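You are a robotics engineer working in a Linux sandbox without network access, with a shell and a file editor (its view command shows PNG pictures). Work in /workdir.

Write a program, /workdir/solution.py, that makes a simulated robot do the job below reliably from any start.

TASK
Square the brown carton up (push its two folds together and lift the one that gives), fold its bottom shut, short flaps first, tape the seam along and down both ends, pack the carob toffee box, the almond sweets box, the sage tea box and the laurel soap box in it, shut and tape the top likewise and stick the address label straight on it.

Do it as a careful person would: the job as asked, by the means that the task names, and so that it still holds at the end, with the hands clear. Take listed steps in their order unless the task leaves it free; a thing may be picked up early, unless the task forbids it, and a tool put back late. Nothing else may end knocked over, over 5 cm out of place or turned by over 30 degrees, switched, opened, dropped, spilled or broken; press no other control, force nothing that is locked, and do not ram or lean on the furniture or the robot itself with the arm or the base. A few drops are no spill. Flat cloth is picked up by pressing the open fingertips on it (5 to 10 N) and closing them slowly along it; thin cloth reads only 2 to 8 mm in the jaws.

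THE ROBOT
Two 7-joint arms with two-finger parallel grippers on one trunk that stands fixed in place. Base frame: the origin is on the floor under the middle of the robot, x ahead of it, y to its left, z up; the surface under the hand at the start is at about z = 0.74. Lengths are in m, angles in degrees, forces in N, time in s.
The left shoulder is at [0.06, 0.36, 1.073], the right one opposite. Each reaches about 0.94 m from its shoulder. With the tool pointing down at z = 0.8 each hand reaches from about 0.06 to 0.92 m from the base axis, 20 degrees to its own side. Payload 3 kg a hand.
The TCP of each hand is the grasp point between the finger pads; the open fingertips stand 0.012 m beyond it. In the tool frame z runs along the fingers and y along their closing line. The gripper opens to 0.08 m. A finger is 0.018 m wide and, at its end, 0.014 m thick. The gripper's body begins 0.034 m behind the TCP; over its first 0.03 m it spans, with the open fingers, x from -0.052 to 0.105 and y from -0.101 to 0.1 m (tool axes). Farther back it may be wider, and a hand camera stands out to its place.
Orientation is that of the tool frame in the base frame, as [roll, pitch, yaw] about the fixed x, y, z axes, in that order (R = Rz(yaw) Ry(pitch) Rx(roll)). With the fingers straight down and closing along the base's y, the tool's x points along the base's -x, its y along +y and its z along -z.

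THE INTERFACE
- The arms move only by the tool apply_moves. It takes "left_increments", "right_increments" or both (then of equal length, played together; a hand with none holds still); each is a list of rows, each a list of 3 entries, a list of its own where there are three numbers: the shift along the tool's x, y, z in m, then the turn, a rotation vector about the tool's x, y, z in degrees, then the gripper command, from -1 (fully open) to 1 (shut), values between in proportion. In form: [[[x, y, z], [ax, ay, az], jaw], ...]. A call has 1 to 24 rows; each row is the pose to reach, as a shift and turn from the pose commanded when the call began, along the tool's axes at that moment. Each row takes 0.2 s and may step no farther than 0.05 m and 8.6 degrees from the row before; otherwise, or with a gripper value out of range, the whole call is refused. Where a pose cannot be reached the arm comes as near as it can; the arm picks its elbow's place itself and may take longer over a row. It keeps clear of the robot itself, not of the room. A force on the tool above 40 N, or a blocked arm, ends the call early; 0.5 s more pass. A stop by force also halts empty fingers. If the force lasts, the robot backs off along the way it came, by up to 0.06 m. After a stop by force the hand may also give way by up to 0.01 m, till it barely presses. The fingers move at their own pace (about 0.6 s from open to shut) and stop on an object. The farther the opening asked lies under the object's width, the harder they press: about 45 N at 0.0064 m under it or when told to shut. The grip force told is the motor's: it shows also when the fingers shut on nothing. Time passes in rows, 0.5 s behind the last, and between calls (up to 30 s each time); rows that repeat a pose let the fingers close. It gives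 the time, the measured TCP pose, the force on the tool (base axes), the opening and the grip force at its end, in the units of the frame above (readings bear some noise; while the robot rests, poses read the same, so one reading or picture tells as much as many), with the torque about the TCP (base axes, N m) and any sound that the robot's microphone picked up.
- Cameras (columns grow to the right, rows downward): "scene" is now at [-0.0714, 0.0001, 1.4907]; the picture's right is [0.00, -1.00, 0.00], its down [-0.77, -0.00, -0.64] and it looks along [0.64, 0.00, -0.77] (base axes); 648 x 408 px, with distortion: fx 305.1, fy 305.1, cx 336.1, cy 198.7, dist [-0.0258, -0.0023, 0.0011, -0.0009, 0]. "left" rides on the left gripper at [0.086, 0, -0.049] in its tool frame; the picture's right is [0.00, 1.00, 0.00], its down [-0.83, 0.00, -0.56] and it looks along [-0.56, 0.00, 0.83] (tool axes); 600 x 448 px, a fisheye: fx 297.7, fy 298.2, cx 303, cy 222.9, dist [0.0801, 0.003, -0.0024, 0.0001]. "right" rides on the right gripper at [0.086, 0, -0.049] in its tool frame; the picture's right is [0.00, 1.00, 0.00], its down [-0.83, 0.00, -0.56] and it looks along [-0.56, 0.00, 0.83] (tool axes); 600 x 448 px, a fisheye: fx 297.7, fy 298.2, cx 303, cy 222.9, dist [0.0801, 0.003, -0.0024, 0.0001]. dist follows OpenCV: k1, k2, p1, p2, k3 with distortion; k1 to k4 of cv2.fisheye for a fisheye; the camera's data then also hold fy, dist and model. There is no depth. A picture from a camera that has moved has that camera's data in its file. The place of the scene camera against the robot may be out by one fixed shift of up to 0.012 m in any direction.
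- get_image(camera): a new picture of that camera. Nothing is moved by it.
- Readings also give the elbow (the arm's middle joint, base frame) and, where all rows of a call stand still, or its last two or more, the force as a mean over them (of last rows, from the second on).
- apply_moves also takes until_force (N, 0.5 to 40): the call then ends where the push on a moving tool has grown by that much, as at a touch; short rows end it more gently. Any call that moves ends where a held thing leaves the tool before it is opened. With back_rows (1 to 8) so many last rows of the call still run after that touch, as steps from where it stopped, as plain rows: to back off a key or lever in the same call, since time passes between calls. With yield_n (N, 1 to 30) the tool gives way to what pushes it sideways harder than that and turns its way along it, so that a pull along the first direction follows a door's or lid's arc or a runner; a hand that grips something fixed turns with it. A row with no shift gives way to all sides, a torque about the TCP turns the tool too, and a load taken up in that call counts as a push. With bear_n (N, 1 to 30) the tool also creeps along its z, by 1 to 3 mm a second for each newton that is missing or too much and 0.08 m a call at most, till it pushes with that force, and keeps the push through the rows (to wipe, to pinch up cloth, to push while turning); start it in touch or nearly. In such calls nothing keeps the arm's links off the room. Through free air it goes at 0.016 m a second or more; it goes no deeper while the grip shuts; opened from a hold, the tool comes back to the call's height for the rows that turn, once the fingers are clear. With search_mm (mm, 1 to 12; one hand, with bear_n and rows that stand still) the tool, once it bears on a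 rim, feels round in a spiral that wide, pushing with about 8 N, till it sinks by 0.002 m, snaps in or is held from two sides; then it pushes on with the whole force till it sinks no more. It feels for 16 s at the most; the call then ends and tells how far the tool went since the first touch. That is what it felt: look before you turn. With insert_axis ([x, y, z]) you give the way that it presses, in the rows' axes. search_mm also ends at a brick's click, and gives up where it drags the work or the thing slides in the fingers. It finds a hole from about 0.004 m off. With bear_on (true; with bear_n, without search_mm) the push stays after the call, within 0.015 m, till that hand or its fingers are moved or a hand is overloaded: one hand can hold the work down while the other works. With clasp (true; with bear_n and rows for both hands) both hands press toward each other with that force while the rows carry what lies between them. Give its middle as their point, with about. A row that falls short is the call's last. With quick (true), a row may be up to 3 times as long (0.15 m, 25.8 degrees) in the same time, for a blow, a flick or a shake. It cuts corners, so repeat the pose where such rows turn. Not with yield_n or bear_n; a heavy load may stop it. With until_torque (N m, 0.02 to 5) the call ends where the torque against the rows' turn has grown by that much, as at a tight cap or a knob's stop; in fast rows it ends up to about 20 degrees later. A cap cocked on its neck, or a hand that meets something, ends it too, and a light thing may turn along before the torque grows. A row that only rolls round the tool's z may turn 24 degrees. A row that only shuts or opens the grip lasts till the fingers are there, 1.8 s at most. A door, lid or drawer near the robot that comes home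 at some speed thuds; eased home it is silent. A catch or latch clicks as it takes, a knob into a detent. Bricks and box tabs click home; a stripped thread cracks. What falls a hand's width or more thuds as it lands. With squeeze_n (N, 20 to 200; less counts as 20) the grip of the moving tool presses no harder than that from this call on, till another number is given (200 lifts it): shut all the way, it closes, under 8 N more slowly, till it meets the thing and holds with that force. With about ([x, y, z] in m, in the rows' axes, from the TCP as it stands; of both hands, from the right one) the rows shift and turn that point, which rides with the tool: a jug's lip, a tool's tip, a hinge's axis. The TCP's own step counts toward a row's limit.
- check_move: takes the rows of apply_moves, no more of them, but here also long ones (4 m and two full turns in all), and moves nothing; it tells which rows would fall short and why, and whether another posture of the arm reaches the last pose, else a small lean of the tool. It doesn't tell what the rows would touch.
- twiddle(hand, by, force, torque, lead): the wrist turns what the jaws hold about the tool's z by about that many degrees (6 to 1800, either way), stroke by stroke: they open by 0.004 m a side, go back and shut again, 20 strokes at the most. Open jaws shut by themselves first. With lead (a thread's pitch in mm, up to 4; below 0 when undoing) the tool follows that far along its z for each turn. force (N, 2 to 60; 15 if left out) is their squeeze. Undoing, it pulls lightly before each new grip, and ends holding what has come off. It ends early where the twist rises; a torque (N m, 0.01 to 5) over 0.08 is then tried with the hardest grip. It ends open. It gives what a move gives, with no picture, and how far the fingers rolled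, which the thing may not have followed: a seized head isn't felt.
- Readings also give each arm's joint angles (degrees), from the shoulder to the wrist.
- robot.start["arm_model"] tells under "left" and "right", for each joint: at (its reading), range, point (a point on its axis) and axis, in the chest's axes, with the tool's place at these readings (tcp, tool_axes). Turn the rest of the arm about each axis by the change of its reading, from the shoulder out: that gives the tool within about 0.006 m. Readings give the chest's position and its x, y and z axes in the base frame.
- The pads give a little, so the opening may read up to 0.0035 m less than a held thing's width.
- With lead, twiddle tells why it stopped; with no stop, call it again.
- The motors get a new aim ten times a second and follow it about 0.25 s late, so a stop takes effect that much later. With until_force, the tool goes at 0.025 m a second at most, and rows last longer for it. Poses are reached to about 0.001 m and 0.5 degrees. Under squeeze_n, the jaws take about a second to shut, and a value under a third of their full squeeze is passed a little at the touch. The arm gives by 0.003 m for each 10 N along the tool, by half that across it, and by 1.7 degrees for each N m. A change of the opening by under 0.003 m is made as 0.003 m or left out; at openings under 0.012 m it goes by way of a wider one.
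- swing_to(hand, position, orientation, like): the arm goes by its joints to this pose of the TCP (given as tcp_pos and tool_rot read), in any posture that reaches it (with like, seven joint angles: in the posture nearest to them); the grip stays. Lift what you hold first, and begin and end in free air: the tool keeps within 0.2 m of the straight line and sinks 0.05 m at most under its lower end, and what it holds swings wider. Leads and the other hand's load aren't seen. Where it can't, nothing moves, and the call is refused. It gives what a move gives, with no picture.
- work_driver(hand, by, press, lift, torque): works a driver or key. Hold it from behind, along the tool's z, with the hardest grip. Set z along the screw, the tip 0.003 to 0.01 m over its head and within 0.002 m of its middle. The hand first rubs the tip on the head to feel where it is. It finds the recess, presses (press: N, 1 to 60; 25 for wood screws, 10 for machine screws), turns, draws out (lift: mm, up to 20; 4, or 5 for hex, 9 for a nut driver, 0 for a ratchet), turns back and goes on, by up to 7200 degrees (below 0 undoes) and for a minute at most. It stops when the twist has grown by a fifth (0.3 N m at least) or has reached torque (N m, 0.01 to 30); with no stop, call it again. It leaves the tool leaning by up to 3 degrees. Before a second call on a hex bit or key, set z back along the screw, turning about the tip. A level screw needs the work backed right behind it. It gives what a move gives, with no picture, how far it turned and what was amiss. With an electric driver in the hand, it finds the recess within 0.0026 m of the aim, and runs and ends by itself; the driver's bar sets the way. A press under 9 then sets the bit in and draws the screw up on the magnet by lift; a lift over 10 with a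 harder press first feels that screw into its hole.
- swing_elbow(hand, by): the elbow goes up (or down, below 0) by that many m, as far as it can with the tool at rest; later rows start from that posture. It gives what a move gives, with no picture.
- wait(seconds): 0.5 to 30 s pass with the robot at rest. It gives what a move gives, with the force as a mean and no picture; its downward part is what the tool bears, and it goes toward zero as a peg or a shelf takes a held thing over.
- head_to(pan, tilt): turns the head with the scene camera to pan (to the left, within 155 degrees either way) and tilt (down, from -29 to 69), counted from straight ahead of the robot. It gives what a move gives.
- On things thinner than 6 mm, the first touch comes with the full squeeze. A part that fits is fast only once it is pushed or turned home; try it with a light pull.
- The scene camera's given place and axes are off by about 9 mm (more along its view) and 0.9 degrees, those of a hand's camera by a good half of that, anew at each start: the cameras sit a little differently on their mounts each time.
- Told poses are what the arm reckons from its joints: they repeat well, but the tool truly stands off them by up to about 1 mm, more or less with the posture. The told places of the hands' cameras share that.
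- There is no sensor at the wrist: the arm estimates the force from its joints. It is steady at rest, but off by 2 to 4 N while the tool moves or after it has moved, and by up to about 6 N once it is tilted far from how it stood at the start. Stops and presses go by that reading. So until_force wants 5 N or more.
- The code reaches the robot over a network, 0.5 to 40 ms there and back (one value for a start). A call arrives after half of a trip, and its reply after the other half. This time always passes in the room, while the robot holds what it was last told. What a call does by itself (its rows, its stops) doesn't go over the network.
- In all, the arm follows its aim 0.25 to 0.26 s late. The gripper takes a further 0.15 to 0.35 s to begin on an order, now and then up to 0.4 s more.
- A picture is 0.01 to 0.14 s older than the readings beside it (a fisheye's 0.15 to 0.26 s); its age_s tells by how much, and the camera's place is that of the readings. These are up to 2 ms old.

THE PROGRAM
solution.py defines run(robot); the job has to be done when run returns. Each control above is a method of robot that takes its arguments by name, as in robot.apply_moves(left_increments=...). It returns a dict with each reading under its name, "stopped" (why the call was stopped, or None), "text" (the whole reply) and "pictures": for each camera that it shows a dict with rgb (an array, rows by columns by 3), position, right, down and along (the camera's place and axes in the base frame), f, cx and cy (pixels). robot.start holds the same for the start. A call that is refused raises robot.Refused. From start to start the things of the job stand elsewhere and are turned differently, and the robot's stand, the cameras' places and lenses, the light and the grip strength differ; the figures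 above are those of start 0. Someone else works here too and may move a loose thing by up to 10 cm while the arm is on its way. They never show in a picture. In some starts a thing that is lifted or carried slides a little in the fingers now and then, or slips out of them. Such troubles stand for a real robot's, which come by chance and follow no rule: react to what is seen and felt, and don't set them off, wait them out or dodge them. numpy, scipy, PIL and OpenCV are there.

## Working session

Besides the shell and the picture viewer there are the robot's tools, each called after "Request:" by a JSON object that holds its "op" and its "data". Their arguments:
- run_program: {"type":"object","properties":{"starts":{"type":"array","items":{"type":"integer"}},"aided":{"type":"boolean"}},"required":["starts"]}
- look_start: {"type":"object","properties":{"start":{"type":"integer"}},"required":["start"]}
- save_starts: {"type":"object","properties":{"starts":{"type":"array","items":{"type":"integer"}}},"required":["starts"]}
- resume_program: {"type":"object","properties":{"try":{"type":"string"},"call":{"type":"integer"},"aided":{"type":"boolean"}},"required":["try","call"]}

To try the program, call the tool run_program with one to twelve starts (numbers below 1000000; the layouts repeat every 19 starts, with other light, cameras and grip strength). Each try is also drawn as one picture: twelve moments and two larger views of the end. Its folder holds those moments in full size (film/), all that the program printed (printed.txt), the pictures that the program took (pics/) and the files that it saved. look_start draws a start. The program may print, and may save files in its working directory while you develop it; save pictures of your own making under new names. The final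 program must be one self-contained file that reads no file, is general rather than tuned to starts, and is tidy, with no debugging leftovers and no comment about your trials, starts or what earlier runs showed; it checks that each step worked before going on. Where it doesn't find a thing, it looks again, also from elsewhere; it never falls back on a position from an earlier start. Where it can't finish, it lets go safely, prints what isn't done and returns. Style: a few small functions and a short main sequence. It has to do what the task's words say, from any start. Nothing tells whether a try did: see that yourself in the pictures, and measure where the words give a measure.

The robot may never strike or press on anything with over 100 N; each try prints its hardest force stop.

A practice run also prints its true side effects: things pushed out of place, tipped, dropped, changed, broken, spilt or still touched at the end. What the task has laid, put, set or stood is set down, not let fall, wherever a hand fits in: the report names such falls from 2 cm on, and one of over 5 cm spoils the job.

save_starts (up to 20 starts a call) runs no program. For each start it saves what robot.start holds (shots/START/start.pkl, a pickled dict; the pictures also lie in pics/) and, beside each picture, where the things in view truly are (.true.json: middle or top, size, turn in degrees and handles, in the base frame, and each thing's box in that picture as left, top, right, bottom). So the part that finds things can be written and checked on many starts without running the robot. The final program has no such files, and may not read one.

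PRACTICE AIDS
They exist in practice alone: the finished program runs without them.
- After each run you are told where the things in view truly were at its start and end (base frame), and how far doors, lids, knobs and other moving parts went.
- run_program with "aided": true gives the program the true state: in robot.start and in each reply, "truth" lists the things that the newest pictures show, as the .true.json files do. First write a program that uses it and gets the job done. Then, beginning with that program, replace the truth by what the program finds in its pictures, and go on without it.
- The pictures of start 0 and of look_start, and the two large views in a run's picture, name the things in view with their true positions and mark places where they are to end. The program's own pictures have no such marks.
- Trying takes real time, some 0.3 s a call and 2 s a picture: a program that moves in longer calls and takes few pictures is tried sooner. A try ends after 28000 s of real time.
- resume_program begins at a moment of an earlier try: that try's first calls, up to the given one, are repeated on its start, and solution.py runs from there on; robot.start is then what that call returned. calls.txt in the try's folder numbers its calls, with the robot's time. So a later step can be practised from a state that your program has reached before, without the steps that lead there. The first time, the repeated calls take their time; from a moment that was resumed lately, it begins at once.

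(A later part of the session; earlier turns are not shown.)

```bash
cd /workdir && cat src/job.py
```

```text
CARRY = 0.97
BOTTOM_UP, TOP_UP = partial(standing, ON_FLAPS, 0), partial(standing, ON_BOTTOM, 90)
UPRIGHT, SPLAYED, CREASED = (90, 0, 0, 0, 0), (90, -48, 0, -48, 0), (90, -46, 30, -46, 30)
HALF_SHUT, FOLDED, SHUT = (90, -46, 55, -46, 55), (90, 44, 86, 44, 86), (90, 90, 90, 90, 90)


def set_down(scene, steps, jaw, height, force):
    """Lowers what a hand holds till it stands, and lets go of it."""
    arms, hand = scene.arms, scene.holder
    arms.play(steps[:-1])
    arms.glide(hand, CREEP, steps[-1][hand], until_force=force)
    scene.hold()
    arms.play(releasing(hand, arms.aimed[hand], jaw, height))
    arms.settle()


def put_on_table(scene):
    """Puts the held box or tape gun at its place."""
    name, hand = scene.held, scene.holder
    scene.places[name] = scene.homes[name]
    grips = box_grips(scene.places[name]) if name in BOXES else [scene.places[name] @ GRIP]
    courses = [lowering(hand, hovering(grip, -0.001), CARRY) for grip in grips]
    set_down(scene, courses[scene.arms.ready(*courses)], 0.078 if name in BOXES else 0.05, 0.9, 10)
    scene.find(name, scene.view(hand))


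def let_go(scene):
    """After a mishap the hands back off and put down what they still hold."""
    if scene.held in scene.homes and scene.arms.width(scene.holder) < 0.012:
        scene.hold()
    scene.arms.back_off(scene.holder)
    if scene.held in scene.homes:
        put_on_table(scene)
    scene.arms.withdraw()


def insist(step, scene, *given):
    """Makes a step, and makes it again after a mishap."""
    for tries in range(4):
        try:
            if tries:
                let_go(scene)
            return step(scene, *given)
        except Failed as trouble:
            print(trouble)
    raise GivenUp


def free_box(scene, name):
    """Slides a box away from whatever leaves the hand no room to take it."""
    arms = scene.arms
    for _ in range(3):
        if grip_room(blocks_without(arms, name), scene.places[name]) > 0.008:
            return
        shift, yaws = choose_nudge(arms, scene.table, name, scene.places[name])
        ways = [(hand, yaw) for hand in HANDS for yaw in yaws]
        hand, yaw = ways[scene.at_thing(name, lambda: [nudging(hand, scene.places[name], shift, yaw) for hand, yaw in ways])]
        arms.play(nudging(hand, scene.places[name], shift, yaw))
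        arms.settle()
        scene.find(name, scene.view(hand))


def take_box(scene, name, goal):
    """Picks a box up, if possible so that the hand can go straight on to a goal."""
    def picking(hand, k):
        grip = box_grips(scene.places[name])[k]
        return grasping(hand, grip, 0.078) + lifting(hand, grip, CARRY)

    arms = scene.arms
    if name not in arms.blocks:
        scene.find(name)
    free_box(scene, name)
    ways = [(hand, k, lowering(hand, goal, CARRY)) for hand in handy(arms, scene.places[name]) or HANDS for k in (0, 1)]
    direct = [(hand, k, rest) for hand, k, rest in ways if arms.plan(picking(hand, k) + rest, [name, "carton"])[0] > 0]
    if not direct:
        arms.withdraw()
    ways = direct or [(hand, k, []) for hand, k, rest in ways if arms.plan(rest, [name, "carton"])[0] > 0]
    check(ways, f"no hand can bring the {name} to its place")
    hand, k, _ = ways[scene.at_thing(name, lambda: [picking(hand, k) + rest for hand, k, rest in ways])]
    arms.play(picking(hand, k)[:-2], squeeze_n=20)
    check(abs(arms.width(hand) - BOXES[name][1]) < 0.006, f"the {name} is not in the hand")
    scene.hold(name, hand)
    scene.homes[name] = scene.places[name]
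    arms.play(picking(hand, k)[-2:])


def park_box(scene, name):
    arms = scene.arms
    spots = parking_spots(arms, scene.table, name, scene.needed, scene.bench)
    options = [(hand, B) for hand in handy(arms, scene.places[name]) or HANDS for B in [B for B in spots if hand in handy(arms, B)][:20]]
    spot = next((B for hand, B in options if arms.plan(lowering(hand, box_grips(B)[1], CARRY), [name])[0] > 0), None)
    check(spot is not None, f"there is no room for the {name}")
    take_box(scene, name, box_grips(spot)[1])
    scene.homes[name] = spot
    put_on_table(scene)


def clear_boxes(scene):
    """Parks the boxes that stand where the carton or the hands are to go."""
    blocks = scene.arms.blocks
    for name in sorted(set(BOXES) & set(blocks), key=lambda name: -grip_room(blocks_without(scene.arms, name), scene.places[name])):
        if clearance(scene.needed, blocks[name]) < 0.012:
            insist(park_box, scene, name)


def work(scene, courses, *states, goal=None, play=Arms.play):
    """Goes through one of some courses on the carton, then looks whether it is in one of the states that this leads to or as it was."""
    clear_boxes(scene)
    steps = scene.at_carton(courses)
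    before = scene.shape, scene.angles
    scene.expect(scene.carton, before, *states)
    play(scene.arms, steps)
    scene.arms.settle()
    scene.expect(scene.carton if goal is None else goal, *states, before)
    scene.look()


def look_around(scene):
    scene.survey()
    scene.calibrate()
    scene.survey()


def choose_places(scene):
    """The weaker the jaws, the farther the tape gun has to lean over to press on the last wall without prying them open."""
    arms = scene.arms
    arms.play(way("right", EASY, arms.aimed["right"], jaw=0), squeeze_n=200)
    arms.settle()
    lean = np.interp(arms.reading["right_gripper_force"], [16, 22], [78, 56])
    scene.bench, scene.lean = choose_bench(arms, scene.table, scene.places, lean)


def lay_out(scene):
    """Makes room, and drags the flat carton to where both hands can work on it."""
    arms = scene.arms
    goal, route = choose_opening(arms, scene.table, scene.carton, scene.bench), []
    for _ in range(7):
        if len(route) < 2 or not close(scene.carton, route[0], 0.03, 10):
            route = [scene.carton] if close(scene.carton, goal, 0.012, 4) else choose_route(arms, scene.table, scene.carton, goal)
            scene.needed = needed_room(route, scene.bench)
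        if len(route) == 1:
            return
        route = route[1:]
        work(scene, lambda: drags(scene.carton, route[0]), (lying, [2]), goal=route[0])
    raise Failed("the carton does not follow the hands")


def roll(arms, steps):
    """Rolls the carton over, with the hands as much closer together as it takes to feel a firm hold."""
    def squeeze():
        return (arms.force("right") - arms.force("left")) @ line / 2

    line = unit(steps[3]["right"][:3, 3] - steps[3]["left"][:3, 3])
    arms.play(steps[:3])
    rest = squeeze()
    arms.play(steps[3:4])
    closer = np.clip((13 + rest - squeeze()) / 4000, 0, 0.004) * line
    arms.play([{**step, "left": shifted(step["left"], closer), "right": shifted(step["right"], -closer)} for step in steps[3:]])


def rim(scene):
    return at_level(scene.carton, BOTTOM_RIM if scene.shape is BOTTOM_UP else TOP_RIM)


def bring_to_bench(scene):
    for _ in range(4):
        if close(scene.carton, scene.bench, 0.012, 4) and abs(scene.angles[0] - 90) < 5:
            return
        work(scene, lambda: [both(carrying, rim(scene), at_level(scene.bench, rim(scene)[2, 3]), scene.angles[0])],
             (scene.shape, UPRIGHT), goal=scene.bench, play=partial(Arms.play, squeeze_n=20))
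    raise Failed("the carton does not follow the hands")


def square_up(scene):
    """Opens the flat carton into a tube and stands that bottom up."""
    def stroke():
        angle = scene.angles[0]
        if angle < 15:
            return lambda: [opening(scene.carton)], [(lying, [24]), (lying, [50])], Arms.play
        if angle < 63:
            return lambda: [overbending(scene.carton, scene.angles[0])], [(lying, [76]), (lying, [50])], Arms.play
        return lambda: standing_up(scene.carton, scene.angles[0]), [(BOTTOM_UP, UPRIGHT)], roll

    for _ in range(7):
        if scene.shape is BOTTOM_UP:
            return bring_to_bench(scene)
        courses, states, play = stroke()
        if any(scene.arms.plan(steps, ("carton", *BOXES), -0.1)[0] > 0 for steps in courses()):
            work(scene, courses, *states, play=play)
        else:
            scene.arms.withdraw()
            lay_out(scene)
    raise Failed("the carton does not stay square")


def turn_over(scene):
    for _ in range(5):
        if scene.shape is TOP_UP:
            return bring_to_bench(scene)
        quarter = int(scene.shape is on_end)
        state, goal = [((on_end, ()), scene.bench @ pose(-0.035 * X)), ((TOP_UP, UPRIGHT), scene.bench)][quarter]
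        work(scene, lambda: turning_over(scene.carton, scene.bench, quarter), state, goal=goal, play=roll)
    raise Failed("the carton does not turn over")


def splay(scene):
    work(scene, lambda: [both(splaying, rim(scene))], (scene.shape, SPLAYED))
    check(max(scene.angles[1::2]) < -30, "the long flaps do not stay out of the way")


def fold_short_flaps(scene):
    if scene.shape is BOTTOM_UP:
        work(scene, lambda: [both(creasing, rim(scene))], (scene.shape, CREASED))
    work(scene, lambda: [both(short_folding, rim(scene), 0.014 if scene.shape is BOTTOM_UP else 0.005)], (scene.shape, HALF_SHUT))
    check(min(scene.angles[2::2]) > 35 and abs(scene.angles[0] - 90) < 8, "the short flaps do not stay folded")


def fold_long_flaps(scene):
    work(scene, lambda: [long_folding(rim(scene), 96 if scene.shape is BOTTOM_UP else 91)], (scene.shape, FOLDED))
    check(min(scene.angles[1::2]) > 25, "the long flaps do not stay folded")


class Strip:
    """Leads the tape gun over the carton and feels with its roller where the walls and the top really are."""

    def __init__(self, arms, C, lean, grip):
        self.arms, self.C, self.lean, self.grip, self.rest = arms, C, lean, grip, None

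    def play(self, *stages):
        for stage in stages:
            self.arms.play(taping(self.C, self.lean, self.grip)[stage])

    def roller(self):
        return placed(self.arms.aimed["right"] @ np.linalg.inv(self.grip), ROLLER)

    def senses(self):
        return np.r_[self.arms.force("right") / 1.5, np.array(self.arms.reading["right_torque"]) / 0.12, self.arms.width("right")]

    def push(self, normal):
        """The push on the roller, from force and torque; weak jaws that give way to it count as more of it."""
        normal, change = self.C[:3, :3] @ normal, self.senses() - self.rest
        each = np.r_[normal / 1.5, np.cross(self.roller() - self.arms.aimed["right"][:3, 3], normal) / 0.12]
        return change[:6] @ each / (each @ each) + 4000 * change[6]

    def feel(self, step, done, place):
        """Steps on till something is felt, and takes the roller to be at a place along that way then."""
        for _ in range(20):
            if done():
                axis = np.abs(unit(step))
                self.C = self.C @ pose(axis * (placed(np.linalg.inv(self.C), self.roller()) - place))
                return
            self.arms.play(way("right", CREEP, shifted(self.arms.aimed["right"], self.C[:3, :3] @ step)))
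        raise Failed("the tape gun does not meet the carton")

    def press(self, normal, stage):
        """Presses the roller on an end and rolls along that, then presses harder till tape is heard to come off the roll."""
        self.rest = self.senses()
        self.feel(-0.002 * normal, lambda: self.push(normal) > 6.5, 0.11 * normal)
        self.arms.heard = ""
        self.play(stage)
        if "rip" not in self.arms.heard:
            self.feel(-0.002 * normal, lambda: "rip" in self.arms.heard or self.push(normal) > 12, 0.11 * normal)
        return "rip" in self.arms.heard

    def lay(self):
        height = self.C[2, 3]
        self.play("near", "before")
        check(self.press(-X, "up"), "the tape does not stick")
        self.play("rim")
        self.feel(0.004 * Z, lambda: self.push(-X) < 3.5, 0.008)
        self.play("onto")
        self.feel(0.003 * Z, lambda: self.push(-X) < 4.5, 0.021)
        self.rest = self.senses()
        self.feel(-0.0015 * Z, lambda: self.push(Z) > 6, 0.0115)
        longer = self.C[2, 3] - height
        self.C, self.grip = hovering(self.C, -longer), pose(-longer * X) @ self.grip
        self.play("start", "along", "over")
        down = self.press(X, "down")
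        self.play("cut", "away")
        check(down, "the tape does not go down the end")


def take_gun(scene):
    arms = scene.arms
    if "tape gun" not in arms.blocks:
        scene.find("tape gun")
    scene.at_thing("tape gun", lambda: [taking_gun(scene.places["tape gun"])])
    steps = taking_gun(scene.places["tape gun"])
    arms.play(steps[:-2], squeeze_n=200)
    check(0.018 < arms.width("right") < 0.026, "the tape gun is not in the hand")
    scene.hold("tape gun", "right", GRIP)
    scene.homes.setdefault("tape gun", scene.places["tape gun"])
    arms.play(steps[-2:])
    scene.look_at_grip()


def tape(scene):
    take_gun(scene)
    scene.at_carton(lambda: [sum(taping(rim(scene), scene.lean, scene.grip).values(), [])])
    Strip(scene.arms, rim(scene), scene.lean, scene.grip).lay()
    scene.expect(scene.carton, (scene.shape, SHUT), (scene.shape, FOLDED))
    scene.arms.settle()
    scene.look()
    check(min(scene.angles[1::2]) > 66, "the tape does not hold the flaps down")


def return_gun(scene):
    if not scene.held:
        scene.find("tape gun")
        if close(scene.places["tape gun"], scene.homes["tape gun"], 0.045, 25):
            return
        take_gun(scene)
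    put_on_table(scene)


def pack_box(scene, name, end, under):
    def course():
        goal = at_level(scene.carton, max(0.8, TABLE + 0.01 + under + BOXES[name][2])) @ pose([end * 0.042, 0, 0], aim(-Z, -end * X))
        return lowering(scene.holder or "left", goal, CARRY)

    if name not in scene.arms.blocks:
        scene.find(name)
    if (np.abs(placed(np.linalg.inv(scene.carton), scene.places[name][:3, 3])[:2]) < [LONG, WIDE]).all():
        return scene.arms.blocks.pop(name)
    take_box(scene, name, course()[-1]["left"])
    set_down(scene, scene.at_carton(lambda: [course()]), 0.062, CARRY, 25)


def pack(scene):
    scene.arms.withdraw()
    stacks = {1: 0, -1: 0}
    for name, end in zip(BOXES, (1, -1, 1, -1)):
        insist(pack_box, scene, name, end, stacks[end])
        stacks[end] += BOXES[name][2]


def take_label(scene):
    arms = scene.arms
    grips = [grip for grip in LABEL_GRIPS if any(arms.plan(sticking(F, grip), ["carton"])[0] > 0 for F in label_spots(scene.carton))]
    check(grips, "the hands cannot bring the label to the carton")
    grip = grips[scene.at_thing("label", lambda: [peeling(scene.places["label"], grip) for grip in grips])]
    arms.play(peeling(scene.places["label"], grip), squeeze_n=20)
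    scene.hold("address label", "left", grip)


def stick_label(scene):
    if not scene.held:
        take_label(scene)
    steps = scene.at_carton(lambda: [sticking(F, scene.grip) for F in label_spots(scene.carton)])
    scene.arms.play(steps)
    scene.hold()
    scene.arms.settle()
    scene.look()
    view = scene.view("right")
    found = [(F, match_label(view, F)) for F in label_spots(scene.carton)]
    check(any(L is not None and close(L, F, 0.025, 6) for F, L in found), "the label does not sit straight on the carton")


STEPS = [look_around, choose_places, lay_out, square_up, splay, fold_short_flaps, fold_long_flaps, tape, return_gun, turn_over,
         splay, pack, fold_short_flaps, fold_long_flaps, tape, return_gun, stick_label]
```

```bash
cd /workdir && ls -la --time-style=full-iso runs/080_start8 runs/080_start1 | head -50; ps aux --sort=-%cpu | head -5
```

```text
runs/080_start1:
total 5236
drwxr-xr-x   4 agent agent    4096 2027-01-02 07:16:11.133704940 +0000 .
drwxr-xr-x 129 agent agent    4096 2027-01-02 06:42:46.213620375 +0000 ..
-rw-r--r--   1 agent agent   14995 1970-01-01 00:00:00.000000000 +0000 calls.txt
drwxr-xr-x   2 agent agent    4096 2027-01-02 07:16:10.833704927 +0000 film
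-rw-r--r--   1 agent agent 1537196 1970-01-01 00:00:00.000000000 +0000 film.png
-rw-r--r--   1 agent agent 2489920 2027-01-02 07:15:23.337702924 +0000 log.pkl
-rw-r--r--   1 agent agent   87080 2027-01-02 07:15:23.337702924 +0000 log.txt
drwxr-xr-x   2 agent agent   12288 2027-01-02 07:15:18.140750201 +0000 pics
-rw-r--r--   1 agent agent       8 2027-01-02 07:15:23.337702924 +0000 printed.txt
-rw-r--r--   1 agent agent   98495 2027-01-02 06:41:26.904893029 +0000 solution.py
-rw-r--r--   1 agent agent    3053 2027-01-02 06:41:29.365627169 +0000 state00.pkl
-rw-r--r--   1 agent agent    7068 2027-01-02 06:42:52.272021778 +0000 state01.pkl
-rw-r--r--   1 agent agent    7249 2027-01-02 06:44:16.466862899 +0000 state02.pkl
-rw-r--r--   1 agent agent   74349 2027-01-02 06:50:23.472762682 +0000 state03.pkl
-rw-r--r--   1 agent agent   74382 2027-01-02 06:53:57.735384594 +0000 state04.pkl
-rw-r--r--   1 agent agent   74382 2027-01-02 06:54:23.426288380 +0000 state05.pkl
-rw-r--r--   1 agent agent   74383 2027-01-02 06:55:16.119806519 +0000 state06.pkl
-rw-r--r--   1 agent agent   74383 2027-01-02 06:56:03.366577543 +0000 state07.pkl
-rw-r--r--   1 agent agent   73887 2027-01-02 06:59:58.986336281 +0000 state08.pkl
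-rw-r--r--   1 agent agent   74545 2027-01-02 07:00:29.244893243 +0000 state09.pkl
-rw-r--r--   1 agent agent   74542 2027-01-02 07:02:05.643429533 +0000 state10.pkl
-rw-r--r--   1 agent agent   74542 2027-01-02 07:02:31.515516958 +0000 state11.pkl
-rw-r--r--   1 agent agent   73188 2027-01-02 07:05:53.225769392 +0000 state12.pkl
-rw-r--r--   1 agent agent   73188 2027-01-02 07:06:22.901092728 +0000 state13.pkl
-rw-r--r--   1 agent agent   73188 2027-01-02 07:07:17.807967740 +0000 state14.pkl
-rw-r--r--   1 agent agent   72679 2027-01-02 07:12:26.575581948 +0000 state15.pkl
-rw-r--r--   1 agent agent   73188 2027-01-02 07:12:56.882668375 +0000 state16.pkl

runs/080_start8:
total 1608
drwxr-xr-x   4 agent agent    4096 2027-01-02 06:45:57.177628430 +0000 .
drwxr-xr-x 129 agent agent    4096 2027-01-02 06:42:46.213620375 +0000 ..
-rw-r--r--   1 agent agent     934 1970-01-01 00:00:00.000000000 +0000 calls.txt
drwxr-xr-x   2 agent agent    4096 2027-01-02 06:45:56.645628408 +0000 film
-rw-r--r--   1 agent agent 1500602 1970-01-01 00:00:00.000000000 +0000 film.png
-rw-r--r--   1 agent agent    5196 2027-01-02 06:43:47.057622942 +0000 log.txt
drwxr-xr-x   2 agent agent    4096 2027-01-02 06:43:43.094853529 +0000 pics
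-rw-r--r--   1 agent agent       0 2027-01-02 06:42:07.633618748 +0000 printed.txt
-rw-r--r--   1 agent agent   98495 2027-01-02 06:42:07.115608670 +0000 solution.py
-rw-r--r--   1 agent agent    3053 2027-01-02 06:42:09.104862182 +0000 state00.pkl
-rw-r--r--   1 agent agent    7084 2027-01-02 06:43:45.147429737 +0000 state01.pkl
USER       PID %CPU %MEM    VSZ   RSS TTY      STAT START   TIME COMMAND
root         1  0.2  0.3  67468 14832 ?        S<Ll Jan01   5:33 /process_api --firecracker-init --addr 0.0.0.0:2024 --max-ws-buffer-size 32768 --block-local-connections --log-vsock-port 5002 --control-vsock-port 5001 --listen-vsock-port 2024 --tcp-readiness-only --auth-required
root     19401  0.0  0.0      0     0 ?        I    21:13   0:00 [kdamond.0]
root        15  0.0  0.0      0     0 ?        I    Jan01   0:20 [rcu_preempt]
```

```bash
cd /workdir && cat src/layout.py
```

```text
def blocks_of(name, T):
    """Blocks (pose and half sizes) that wrap a thing."""
    if name in BOXES:
        parts = [([0, 0, -BOXES[name][2] / 2], np.array(BOXES[name]) / 2)]
    elif name == "label":
        parts = [([0.026, 0, -0.0375], [0.06, 0.06, 0.0375]), ([0, 0, 0], [0.057, 0.038, 0.001])]
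    elif name == "tape gun":
        parts = [([0.037, 0.009, 0], [0.05, 0.05, 0.029]), ([0.115, -0.035, 0], [0.04, 0.027, 0.029]), ([-0.08, -0.017, 0], [0.06, 0.012, 0.018])]
    else:
        return [(T @ pose([0.068, 0, 0.133], turn(Y, 27)), np.array([0.003, 0.21, 0.15]))]
    return [(T @ pose(middle), np.array(half)) for middle, half in parts]


def block_around(F, solids):
    corners = placed(np.linalg.inv(F), solids.reshape(-1, 3))
    return F @ pose((corners.max(0) + corners.min(0)) / 2), np.ptp(corners, axis=0) / 2


def thinned(balls):
    return balls[np.unique(np.round(balls / 0.015), axis=0, return_index=True)[1]]


def swept(steps, load=HAND_BALLS):
    """Balls that wrap the hands and wrists all along a course; the load is the right hand's."""
    balls = []
    for hand in HANDS:
        path = [step[hand] for step in steps if hand in step]
        poses = np.array([T for A, B in zip(path[:1] + path, path) for T in leg(A, B, 1 + int(gap(A, B)[0] / 0.02))]).reshape(-1, 4, 4)
        balls.append(carried(np.vstack([WRIST_BALLS, load if hand == "right" else HAND_BALLS]), poses[:, :3, 3], poses[:, :3, :3]).reshape(-1, 4))
    return thinned(np.vstack(balls))


def crust(shapes):
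    """Small balls all over the panels of some shapes of the carton."""
    solids = np.concatenate(shapes)
    shares = np.stack(np.meshgrid(np.linspace(0, 1, 9), [0.5], np.linspace(0, 1, 4)), -1).reshape(-1, 3)
    points = (solids[:, :1] + shares @ (solids[:, [4, 2, 1]] - solids[:, :1])).reshape(-1, 3)
    return thinned(np.column_stack([points, np.full(len(points), 0.004)]))


def moved(balls, F):
    return np.column_stack([placed(F, balls[:, :3]), balls[:, 3]])


def standing_up(F, square=80):
    middle = F @ pose(0.075 * np.cos(np.radians(square)) * X)
    return [both(rolling_over, at_level(middle, 0.81), at_level(F, ON_FLAPS + 0.002), 0.104, lean) for lean in (20, 10, 35)]


def turning_over(C, W, quarter):
    """Courses for the first or second quarter of turning the carton over, which take it from one frame to another."""
    hold, lever, edge = [([0.05, 0, ON_FLAPS - 0.005], [0.152, 0, 0.117], 0.087), ([0.032, 0, ON_END + 0.04], [0.081, 0, 0.144], 0.104)][quarter]
    return [both(tipping, at_level(C, 0) @ pose(hold), W @ pose(edge * X), lever, lean) for lean in (45, 35, 55)]


def opening_courses(F, W):
    return [opening(F), overbending(F, 24), standing_up(F)[0], both(carrying, at_level(F, BOTTOM_RIM), at_level(W, BOTTOM_RIM))]


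def closing_courses(W):
    rims = [at_level(W, z) for z in (BOTTOM_RIM, TOP_RIM)]
    return [turning_over(W, W, 0)[0], turning_over(W @ pose(-0.035 * X), W, 1)[0]] + [steps for C in rims for steps in (both(splaying, C), both(short_folding, C, 0.014), long_folding(C))] + [both(creasing, rims[0])]


def taping_courses(W, lean):
    return [sum(taping(at_level(W, z), lean).values(), []) for z in (BOTTOM_RIM, TOP_RIM)]


def opening_zone():
    """The room that hands and carton take up while it is squared up and stood on end, about its lowest wall."""
    F = level(0, 0, TABLE, 0)
    shapes = [lying(0, 0, 0, a) for a in range(2, 135, 12)] + [panels(pose(0.88 * Z, turn(X, a)), 90) for a in range(0, 91, 15)]
    return np.vstack([crust(shapes + [panels(pose(ON_FLAPS * Z), 90)]), swept(sum(opening_courses(F, F)[:3], []))])


def closing_zone():
    """The room that hands and carton take up while it is shut, turned over and packed, about its middle."""
    W = level(0, 0, TABLE, 0)
    shapes = [panels(pose(z * Z), 90, (a, 0, a, 0), lower) for z, lower in ((ON_FLAPS, 0), (ON_BOTTOM, 90)) for a in (-100, -50)]
    shapes += [panels(pose([s, 0, z], turn(Y, a)), 90, (90,) * 4) for s, z, a in ((0.02, 0.9, -45), (-0.035, ON_END, -90), (-0.02, 0.87, -135))]
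    return np.vstack([crust(shapes), *map(swept, closing_courses(W))])


def taping_zone(lean):
    return np.vstack([swept(steps, gun_balls()) for steps in taping_courses(level(0, 0, TABLE, 0), lean)])


def flat_zone(route):
    """The room that the flat carton takes up along a route."""
    poses = route[:1] + [F for A, B in zip(route, route[1:]) for F in leg(A, B, 6)]
    rim = np.array([[x, y, 0.008, 0.004] for x in np.linspace(-0.1, 0.25, 15) for y in np.linspace(-0.12, 0.12, 11) if abs(y) > 0.11 or abs(x - 0.075) > 0.17])
    return np.array([moved(rim, F) for F in poses])


def room_for(zone, F, blocks):
    """The least distance between some blocks and a zone that is given about a frame on the table."""
    back = np.linalg.inv(at_level(F, 0))
    return float(clearance(zone, [(back @ place, half) for place, half in blocks]))


def footing(table, F, length, width):
    """How far the corners of a rectangle about a frame are inside the table's edge."""
    return min(inside(table, p) for p in placed(F, (CORNERS[::2] - 0.5) * [length, width, 0]))


def first_workable(options, worth, works, what):
    """The best of some options that passes a costly test."""
    ranked = sorted(((worth(option), k) for k, option in enumerate(options)), reverse=True)
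    for value, k in ranked[:40]:
        if works(options[k]):
            return options[k]
    raise Failed(f"there is no room to {what}")


def reachable(arms, courses, load=HAND_BALLS):
    """Whether the arms could follow all of some courses once the boxes are out of the way."""
    before, arms.links["right"].load = arms.links["right"].load, load
    able = all(arms.plan(steps, ("carton", *BOXES), 0.1)[0] > 0 for steps in courses)
    arms.links["right"].load = before
    return able


def fixtures(arms):
    return blocks_without(arms, "carton", *BOXES)


def blocks_without(arms, *names):
    return [block for name, blocks in arms.blocks.items() if name not in names for block in blocks]


def choose_bench(arms, table, places, wanted):
    """Where on the table the carton is shut, packed and labelled, and how much of the wanted lean the tape gun can have there."""
    zone, fixed = closing_zone(), fixtures(arms)
    zones = {lean: taping_zone(lean) for lean in np.linspace(wanted, 56, 1 + int(np.ceil((wanted - 56) / 8)))}
    visits = [swept(peeling(places["label"], LABEL_GRIPS[0])), swept(taking_gun(places["tape gun"]))]

    def worth(option):
        W, lean, room = option
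        x, y = W[:2, 3]
        awkward = 0.1 * abs(x - 0.46) + 0.3 * max(0, 0.4 - x) + 0.03 * abs(y + 0.17) + 0.3 * max(0, abs(y + 0.17) - 0.08)
        return min(room, room_for(zones[lean], W, fixed + [arms.links["right"].column])) - awkward - 4e-4 * abs(bearing(W[:, 0]) + 145 + 280 * (x - 0.46)) + 0.002 * lean

    def room_at(W):
        carton = [(hovering(W, 0.06), np.array([LONG, WIDE, 0.06]))]
        return min(0.03, room_for(zone, W, fixed), footing(table, W, 0.2, 0.15) + 0.01, *(clearance(balls, carton) for balls in visits))

    def works(option):
        W, lean, _ = option
        return (reachable(arms, closing_courses(W)) and reachable(arms, taping_courses(W, lean), gun_balls())
                and any(reachable(arms, [sticking(F, grip)]) for F in label_spots(W) for grip in LABEL_GRIPS))

    benches = [level(x, y, TABLE, 211 - 280 * (x - 0.46) + askew) for x in np.arange(0.32, 0.53, 0.02) for y in np.arange(-0.3, 0, 0.02) for askew in (-6, 0, 6, 12)]
    options = [(W, lean, room) for W, room in zip(benches, map(room_at, benches)) for lean in zones]
    return first_workable(options, worth, works, "shut the carton")[:2]


def choose_opening(arms, table, flat, bench):
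    """Where the carton is squared up: where it lies, if that will do."""
    zone, fixed = opening_zone(), fixtures(arms)

    def worth(F):
        x, y = F[:2, 3]
        cramped = 0.1 * max(0, 0.46 - x) + 0.3 * max(0, 0.41 - x) + 0.2 * max(0, y + 0.1) + 3e-4 * abs(bearing(F[:, 0]) + 85)
        room = min(0.018, room_for(zone, F, fixed), footing(table, F, 0.2, 0.15) + 0.01)
        return room - cramped - 0.02 * gap(F, bench)[0] - 0.02 * gap(F, flat)[0] + 0.004 * (F is flat)

    options = [flat] + [level(x, y, TABLE, yaw) for x in np.arange(0.32, 0.57, 0.02) for y in np.arange(-0.34, 0, 0.015) for yaw in (-78, -85, -92)]
    return first_workable(options, worth, lambda F: reachable(arms, opening_courses(F, bench)), "square the carton up")


def drags(F, G):
    return [both(dragging, F, G, askew) for askew in (0, 25, -25)]


def choose_route(arms, table, flat, goal):
    """The poses through which the flat carton is dragged to a goal."""
    fixed = fixtures(arms)

    def through(*stops):
        return [flat] + [F for A, B in zip(stops, stops[1:]) for F in leg(A, B, 1 + int(gap(A, B)[1] / 65))]

    def worth(route):
        room = np.minimum(clearance(flat_zone(route), fixed), 0.02)
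        borne = min(0.1, *(inside(table, placed(F, 0.075 * X)) for F in route[1:]))
        return room[2:].min() + room.mean() + borne - sum(0.004 + 0.03 * gap(A, B)[0] for A, B in zip(route, route[1:]))

    def works(route):
        return all(any(reachable(arms, [steps]) for steps in drags(F, G)) for F, G in zip(route, route[1:]))

    aside = [(x, y, 0) for x in np.arange(-0.12, 0.13, 0.03) for y in np.arange(-0.12, 0.13, 0.03)]
    vias = [shifted(blend(flat, goal, share), shift) for share in (0, 0.33, 0.67, 1) for shift in aside]
    return first_workable([through(flat, goal)] + [through(flat, via, goal) for via in vias], worth, works, "drag the carton")


def needed_room(route, bench):
    """Balls over the part of the table that has to be free of boxes."""
    slide = [panels(at_level(F, ON_FLAPS), 90) for F in leg(route[-1], bench, 5)]
    strokes = [swept(steps) for F, G in zip(route, route[1:]) for steps in drags(F, G)]
    balls = np.vstack([moved(opening_zone(), at_level(route[-1], 0)), moved(closing_zone(), at_level(bench, 0)), crust(slide), *strokes, *flat_zone(route)[1:]])
    return balls[balls[:, 2] - balls[:, 3] < TABLE + 0.06]


def handy(arms, B):
    """The hands whose shoulder is neither too near a place nor too far from it."""
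    return [h for h in HANDS if 0.37 < np.hypot(*(B[:2, 3] - arms.links[h].points[1, :2])) < 0.78]


def parking_spots(arms, table, name, needed, bench):
    """Free places for a box, with room for the fingers around it, the handiest first."""
    others, hands = blocks_without(arms, name), np.array([[0, 0, 0, 0.08], [0, 0.08, 0.07, 0.05], [0, -0.08, 0.07, 0.05]])
    spots = [level(x, y, TABLE + BOXES[name][2], 0) for x in np.arange(0.2, 0.8, 0.02) for y in np.arange(-0.1, 0.6, 0.02)]
    spots = [B for B in spots if inside(table, B[:2, 3]) > 0.06 and clearance(needed, blocks_of(name, B)) > 0.03]
    return sorted((B for B in spots if clearance(moved(hands, B), others) > 0.01), key=lambda B: gap(B, shifted(bench, 0.4 * Y))[0])


def grip_room(others, B):
    """How much room the hand has to take a box from above."""
    return max(float(clearance(swept(grasping("left", G, 0.078)), others)) for G in box_grips(B))


def choose_nudge(arms, table, name, B):
    """The shift that frees a box that stands too near something, and the turns of the hand that fit in there."""
    others = blocks_without(arms, name)
    body = crust([[(CORNERS[:, [0, 2, 1]] - [0.5, 0.5, 1]) * BOXES[name]]])

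    def worth(shift):
        passing = min(float(clearance(moved(body, shifted(B, share * shift)), others)) for share in (0.3, 0.6, 1))
        return min(0.02, grip_room(others, shifted(B, shift))) + min(0.01, passing) + min(0.06, inside(table, B[:3, 3] + shift)) - 0.05 * np.linalg.norm(shift)

    shift = max((r * turn(Z, a)[:, 0] for r in (0.03, 0.05, 0.08) for a in range(0, 360, 20)), key=worth)
    return shift, sorted(range(0, 360, 20), key=lambda yaw: -clearance(swept(nudging("left", B, shift, yaw)), others))[:4]
```

```bash
cd /workdir && cat src/arms.py src/reach.py
```

```text
def starts(steps):
    return {h: step[h] for step in steps[::-1] for h in HANDS if h in step}


class Arms:
    """Moves the hands through courses: lists of steps, each with base-frame poses, a pace and jaw openings."""

    def __init__(self, robot):
        self.robot = robot
        self.reading = robot.wait(seconds=0.5)
        self.aimed = {h: self.at(h) for h in HANDS}
        self.opening = {h: 0.08 for h in HANDS}
        self.links = {h: Linkage(robot.start, h) for h in HANDS}
        self.blocks = {}
        self.heard = ""
        self.top_pace = FAST

    def at(self, hand):
        R = Rotation.from_euler("xyz", self.reading[hand + "_tool_rot"], degrees=True)
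        return pose(self.reading[hand + "_tcp_pos"], R.as_matrix())

    def width(self, hand):
        return self.reading[hand + "_gripper_width"]

    def force(self, hand):
        return np.array(self.reading[hand + "_force"])

    def joints(self, hand):
        return np.array(self.reading[hand + "_joint angles"])

    def rows(self, hand, path):
        jaw = float(np.clip(1 - self.opening[hand] / 0.04, -1, 1))
        steps = np.linalg.inv(self.aimed[hand]) @ np.array(path)
        return [[s[:3, 3].tolist(), Rotation.from_matrix(s[:3, :3]).as_rotvec(degrees=True).tolist(), jaw] for s in steps]

    def fill(self, steps, pace):
        """Cuts the legs between steps into rows."""
        paths = {h: [self.aimed[h]] for h in HANDS if any(h in step for step in steps)}
        for step in steps:
            gaps = [gap(paths[h][-1], step[h]) for h in paths if h in step]
            count = int(np.ceil(max(1e-3, *(max(d / pace, a / min(8, 500 * pace)) for d, a in gaps))))
            for h, path in paths.items():
                path += leg(path[-1], step.get(h, path[-1]), count)
        return {h: path[1:] for h, path in paths.items()}

    def move(self, paths, **given):
        """One call of rows; gives the reason why it did not go through, if any."""
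        self.reading = self.robot.apply_moves(**{h + "_increments": self.rows(h, path) for h, path in paths.items()}, **given)
        self.heard += self.reading.get("heard") or ""
        gaps = np.array([gap(self.at(h), path[-1]) for h, path in paths.items()])
        stopped = self.reading["stopped"] or ("fell short" if (gaps > [0.018, 6]).any() else None)
        self.aimed.update({h: self.at(h) for h in HANDS} if stopped else {h: path[-1] for h, path in paths.items()})
        return stopped

    def play(self, steps, **given):
        """Goes through a course, which has to go through."""
        for (pace, jaws), alike in groupby(steps, lambda step: (step["pace"], step["jaws"])):
            self.opening.update(jaws)
            paths = self.fill(list(alike), min(pace, self.top_pace))
            for first in range(0, len(next(iter(paths.values()))), 24):
                stopped = self.move({h: path[first:first + 24] for h, path in paths.items()}, **given)
                if stopped:
                    raise Failed(f"a move was stopped ({stopped})")

    def settle(self):
        """Waits till the hands, which touch nothing, stand still, and counts on from where they are."""
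        self.reading = self.robot.wait(seconds=0.5)
        self.aimed = {h: self.at(h) for h in HANDS}

    def options(self, hand, steps, touched, anew):
        """A hand's best ways into a course."""
        link, given = self.links[hand], [step[hand] for step in steps if hand in step]
        path = [given[0] if given else self.aimed[hand]]
        for step in steps:
            path.append(step.get(hand, path[-1]))
        blocks, passed = ([b for name, some in self.blocks.items() if (name in touched) == which for b in some] for which in (False, True))
        ways, tracks, marks, costs = link.options(self.joints(hand), self.aimed[hand], path[1:], blocks, passed, given and anew)
        keep = np.argsort(costs - np.minimum(marks, 0.6))[:24]
        return dict(kinds=keep, postures=ways[keep, -4], ways=link.balls(ways[keep]), tracks=link.balls(tracks[keep]),
                    marks=marks[keep] if given else np.ones(1), costs=costs[keep])

    def plan(self, steps, touched=(), margin=0, anew=True):
        """Worth of a course (above 0 if it is safe), and how and in which order the hands get to its start."""
        left, right = (self.options(h, steps, touched, anew) for h in HANDS)
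        lw, rw = left["ways"][:, None], right["ways"][None]
        orders = [np.minimum(apart(lw[:, :, 1:], rw[:, :, :1]), apart(lw[:, :, -1:], rw[:, :, 1:])).min(-1),
                  np.minimum(apart(lw[:, :, :1], rw[:, :, 1:]), apart(lw[:, :, 1:], rw[:, :, -1:])).min(-1)]
        between = np.minimum(apart(left["tracks"][:, None], right["tracks"][None]).min(-1) + 0.01, np.max(orders, 0)) / 0.04
        marks = np.minimum(np.minimum.outer(left["marks"], right["marks"]), between) - margin
        worth = np.where(marks > 0, 3 + np.minimum(marks, 0.5) + 0.15 * marks - np.add.outer(left["costs"], right["costs"]), marks)
        i, j = np.unravel_index(worth.argmax(), worth.shape)
        entries = [(h, found["kinds"][k], found["postures"][k]) for h, found, k in zip(HANDS, (left, right), (i, j))]
        ease = [min(order[i, j], 0.02) + 0.015 * (kind > 1) + 0.01 * order[i, j] for order, (_, kind, _) in zip(orders, entries)]
        return worth[i, j], entries if ease[0] >= ease[1] else entries[::-1]

    def poised(self, steps, touched):
        """Whether the hands are about at the start of a course, in postures that can follow all of it."""
        return all(close(self.aimed[h], T, 0.02, 8) for h, T in starts(steps).items()) and self.plan(steps, touched, -0.16, False)[0] > 0

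    def ready(self, *courses, touched=()):
        """Brings the hands to the start of the best of some courses, in postures that can follow all of it; tells which that is."""
        for attempt in range(4):
            plans = [self.plan(steps, touched, -0.05 * attempt) for steps in courses]
            best = int(np.argmax([worth for worth, _ in plans]))
            first = starts(courses[best])
            if plans[best][0] > 0 and all(self.enter(h, first[h], kind, q) for h, kind, q in plans[best][1] if h in first):
                self.settle()
                return best
            self.withdraw(attempt)
        raise Failed("the arms find no way to their next place")

    def swing(self, hand, T, posture):
        angles = Rotation.from_matrix(T[:3, :3]).as_euler("xyz", degrees=True)
        try:
            self.reading = self.robot.swing_to(hand=hand, position=T[:3, 3].tolist(), orientation=angles.tolist(), like=posture.tolist())
        except self.robot.Refused:
            return False
        self.aimed[hand] = self.at(hand)
        return True

    def enter(self, hand, T, kind, posture):
        """Takes a hand to a pose: straight (kind 0), overhead (1) or by a swing into a posture."""
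        up, over = (self.links[hand].raised(end) for end in (self.aimed[hand], T))
        if kind > 1:
            self.play(way(hand, FAST, up))
            if not self.swing(hand, over, posture):
                return False
        self.play(way(hand, FAST, *([up, over, T] if kind == 1 else [T])))
        return True

    def glide(self, hand, pace, *poses, **given):
        """Moves a hand, which may stop short."""
        path = self.fill(way(hand, pace, *poses), min(pace, self.top_pace))[hand]
        any(self.move({hand: path[first:first + 24]}, **given) for first in range(0, len(path), 24))

    def back_off(self, holding=None):
        """Empty hands open, and hands that are low down go back and up."""
        self.opening.update({h: max(self.opening[h], 0.03) for h in HANDS if h != holding})
        for h in HANDS:
            T = self.aimed[h]
            back = T @ pose(-0.03 * Z * (T[2, 2] < -0.3 and h != holding))
            self.glide(h, EASY, T, T, T, *([back, hovering(back, 0.08)] if T[2, 3] < 0.97 else []))
        self.settle()

    def withdraw(self, variant=0):
        """Both hands go up and out to their own sides; one that is cramped swings there."""
        for h in sorted(HANDS, key=lambda h: -SIDE[h] * self.aimed[h][1, 3]):
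            link, here, other = self.links[h], self.aimed[h], other_hand(h)
            up = link.raised(here)
            side = pose([0.52 - 0.05 * (variant % 2), -SIDE[h] * (0.4 - 0.06 * variant), up[2, 3] + 0.02 * variant], up[:3, :3])
            for path in ([up, side], [blend(here, up, 0.4), side], [up, blend(up, side, 0.5)], [up]):
                track, mark = link.follow(self.joints(h)[None], [here] + [T for A, B in zip([here] + path, path) for T in leg(A, B, 4)], [])
                if mark[0] > -0.2 and apart(link.balls(track[0, 2:]), self.links[other].balls(self.joints(other))).min() > 0:
                    self.glide(h, FAST, *path)
                    break
            else:
                self.glide(h, EASY, at_level(here, up[2, 3]))
                if self.aimed[h][2, 3] > 1.02:
                    self.swing(h, pose(side[:3, 3], aim(-Z, -X)), link.zero)


def clearance(balls, blocks):
    """Least distance of balls (x, y, z, radius along the last axis) from blocks (pose, half sizes)."""
    least = np.full(balls.shape[:-2], 1.0)
    for place, half in blocks:
        over = np.abs((balls[..., :3] - place[:3, 3]) @ place[:3, :3]) - half
        distance = np.linalg.norm(np.maximum(over, 0), axis=-1) + np.minimum(over.max(-1), 0)
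        least = np.minimum(least, (distance - balls[..., 3]).min(-1))
    return least


def apart(one, other):
    """Least distance between two sets of balls."""
    distance = np.linalg.norm(one[..., :, None, :3] - other[..., None, :, :3], axis=-1)
    return (distance - one[..., :, None, 3] - other[..., None, :, 3]).min((-1, -2))


HAND_BALLS = np.array([[0, y, -0.058, 0.03] for y in (-0.072, -0.025, 0.025, 0.072)]
                      + [[0, -0.072, -0.085, 0.03], [0, 0.072, -0.085, 0.03], [0, -0.07, -0.13, 0.028],
                         [-0.032, 0, -0.061, 0.025], [0.094, 0, -0.064, 0.023], [0, -0.03, -0.008, 0.02], [0, 0.03, -0.008, 0.02]])
WRIST_BALLS = np.array([[0, 0, -0.24, 0.052], [0, 0, -0.185, 0.05], [0, 0, -0.13, 0.047]])
ROOM = [(pose([0.6, 0, TABLE - 0.1]), np.array([0.4, 1.0, 0.1])), (pose([-0.15, 0, 1.0]), np.array([0.1, 0.15, 0.6]))]


def carried(balls, p, R):
    """Balls given in the tool's frame, for many tool poses."""
    centres = p[:, None] + balls[:, :3] @ R.transpose(0, 2, 1)
    return np.concatenate([centres, np.broadcast_to(balls[:, 3:], (len(p), len(balls), 1))], -1)


class Linkage:
    """Kinematics of one arm, for many postures at once."""

    def __init__(self, start, hand):
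        model = start["arm_model"][hand]
        chest = pose(start["chest position"], np.array(start["chest axes"]).T)
        self.zero = np.array(model["at"], float)
        self.limits = np.array(model["range"], float).T
        self.axes = np.array([unit(chest[:3, :3] @ a) for a in model["axis"]])
        self.points = np.array(model["point"]) @ chest[:3, :3].T + chest[:3, 3]
        self.tool = chest @ pose(model["tcp"], Rotation.from_matrix(np.array(model["tool_axes"]).T).as_matrix())
        self.cross = np.array([np.cross(np.eye(3), a) for a in self.axes])
        self.side = SIDE[hand]
        self.column = (pose(self.points[1] - 0.19 * Z), np.array([0.07, 0.07, 0.15]))
        self.load = HAND_BALLS

    def forward(self, q):
        """Tool position, tool rotation, and each joint's axis and point."""
        angle = np.radians(q - self.zero)[..., None, None]
        spins = np.eye(3) + np.sin(angle) * self.cross + (1 - np.cos(angle)) * (self.cross @ self.cross)
        R, t, axes, points = np.tile(np.eye(3), (len(q), 1, 1)), np.zeros((len(q), 3)), [], []
        for i in range(7):
            axes.append(R @ self.axes[i])
            points.append(R @ self.points[i] + t)
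            R = R @ spins[:, i]
            t = points[-1] - R @ self.points[i]
        return R @ self.tool[:3, 3] + t, R @ self.tool[:3, :3], np.stack(axes, 1), np.stack(points, 1)

    def toward(self, q, T, rounds):
        """Least joint motion toward a tool pose, as the arm makes it; also what is left of the way."""
        for _ in range(rounds):
            p, R, axes, points = self.forward(q)
            miss = np.hstack([T[:3, 3] - p, Rotation.from_matrix(T[:3, :3] @ R.transpose(0, 2, 1)).as_rotvec()])
            J = np.concatenate([np.cross(axes, p[:, None] - points), axes], 2)
            step = J @ np.linalg.solve(J.transpose(0, 2, 1) @ J + 1e-4 * np.eye(6), miss[..., None])
            step = np.degrees(step[..., 0])
            q = np.clip(q + step * np.minimum(1, 15 / (np.abs(step).max(1, keepdims=True) + 1e-9)), *self.limits)
        return q, np.linalg.norm(miss * [1, 1, 1, 0.2, 0.2, 0.2], axis=1)

    def balls(self, q):
        """Balls that wrap the arm (the first 13), the hand and its load."""
        p, R, axes, points = self.forward(q.reshape(-1, 7))
        shoulder, elbow, wrist = points[:, 1], points[:, 3], points[:, 4]
        bulge = 0.065 * self.side * axes[:, 5]
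        parts = [(shoulder + s * axes[:, 1], 0.07) for s in (-0.07, 0.07)] + [(shoulder + s * (elbow - shoulder), 0.08) for s in (0.33, 0.67, 1)]
        parts += [(elbow + s * (wrist - elbow), 0.065) for s in (0.25, 0.5, 1)]
        parts += [(elbow + s * (wrist - elbow) + bulge, 0.07) for s in (0.75, 1)]
        arm = np.stack([np.column_stack([c, np.full(len(p), r)]) for c, r in parts], 1)
        return np.concatenate([arm, carried(np.vstack([WRIST_BALLS, self.load]), p, R)], 1).reshape(*q.shape[:-1], -1, 4)

    def clear(self, q, blocks):
        """Mark for the room left around postures: above 0 is safe, 1 is ample."""
        balls = self.balls(q)
        arm, hand = balls[..., :13, :], balls[..., 13:, :]
        return np.min([clearance(arm, ROOM + blocks) / 0.04, clearance(hand, blocks + [self.column]) / 0.02, apart(arm[..., :5, :], hand) / 0.03], 0)

    def follow(self, q, path, blocks):
        """Postures at a path's poses from each first posture, and a mark for each."""
        track, mark = [q], np.ones(len(q))
        for A, B in zip(path, path[1:]):
            distance, angle = gap(A, B)
            count = int(np.ceil(max(distance / 0.03, angle / 6) - 1e-3))
            for i in range(count):
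                before, T = q, blend(A, B, (i + 1) / count)
                q, miss = self.toward(q, T, 3)
                late = (miss > 0.0005) & (mark > 0)
                if late.any():
                    q[late], miss[late] = self.toward(q[late], T, 4)
                room = np.minimum(q - self.limits[0], self.limits[1] - q).min(1)
                mark = np.min([mark, (room - 1) / 15, 1 - miss / 0.002, self.clear(q, blocks), 2 - np.abs(q - before).max(1) / 18], 0)
            track.append(q)
        return np.stack(track, 1), mark

    def postures(self, T, count=150):
        """Postures of all kinds that put the tool at a pose."""
        low, high = [-100, -50, -100, 60, -160, 0, -205], [100, 70, 100, 165, 160, 130, 115]
        q, miss = self.toward(np.random.default_rng(0).uniform(low, high, (count, 7)), T, 30)
        q = q[(miss <= max(0.001, miss.min())) & ((np.abs(q[:, 2]) < 120) | (miss == miss.min()))]
        return q[np.unique(np.round(q / [20, 999, 20, 999, 60, 999, 90]), axis=0, return_index=True)[1]]

    def raised(self, T):
        """The pose above another from which a swing cannot bring the hand or its load down on anything."""
        wide = (np.linalg.norm(self.load[:, :2], axis=1) + self.load[:, 3]).max()
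        out = (T[:3, 3] - 0.2 * T[:3, 2] - self.points[1]) * (X + Y)
        return shifted(T, max(0.0, 1.02 + wide - T[2, 3]) * Z + np.clip(np.linalg.norm(out), 0.33, 0.67) * unit(out) - out)

    def options(self, now, here, path, blocks, passed, anew):
        """Ways to the start of a path (straight, overhead, then swings) and tracks along it, with marks and costs."""
        first = path[0]
        up, over = self.raised(here), self.raised(first)
        ways, marks = self.follow(now[None], [here] + leg(here, first, 14), blocks)
        costs = np.zeros(1)
        if anew:
            rise, risen = self.follow(now[None], [here] + leg(here, up, 3), blocks)
            high, mark = self.follow(rise[:, -1], [up] + leg(up, over, 8) + leg(over, first, 3), blocks)
            q = self.postures(first)
            down, lowered = self.follow(q, [first] + leg(first, over, 3), blocks)
            across = rise[0, -1] + np.linspace(0, 1, 9)[1:-1, None] * (down[:, -1:] - rise[0, -1])
            swung = np.concatenate([np.repeat(rise, len(q), 0), across, down[:, ::-1]], 1)
            ways, marks = np.vstack([ways, np.hstack([rise, high[:, 1:]]), swung]), np.r_[marks, np.minimum(np.r_[mark, lowered], risen)]
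            costs = np.r_[0, 0.03, 0.12 + 0.0003 * np.abs(q - now).sum(1)]
        tracks, followed = self.follow(ways[:, -1], path, blocks)
        marks = np.min([marks, followed, self.clear(ways[:, 1:], blocks + passed).min(1)], 0)
        elbows = self.forward(tracks.reshape(-1, 7))[3][:, 3, 2].reshape(len(tracks), -1)
        return ways, tracks, marks, costs + 0.001 * np.abs(tracks[:, 0, 2]) + 3 * np.maximum(0, 1.22 - elbows.min(1))
```

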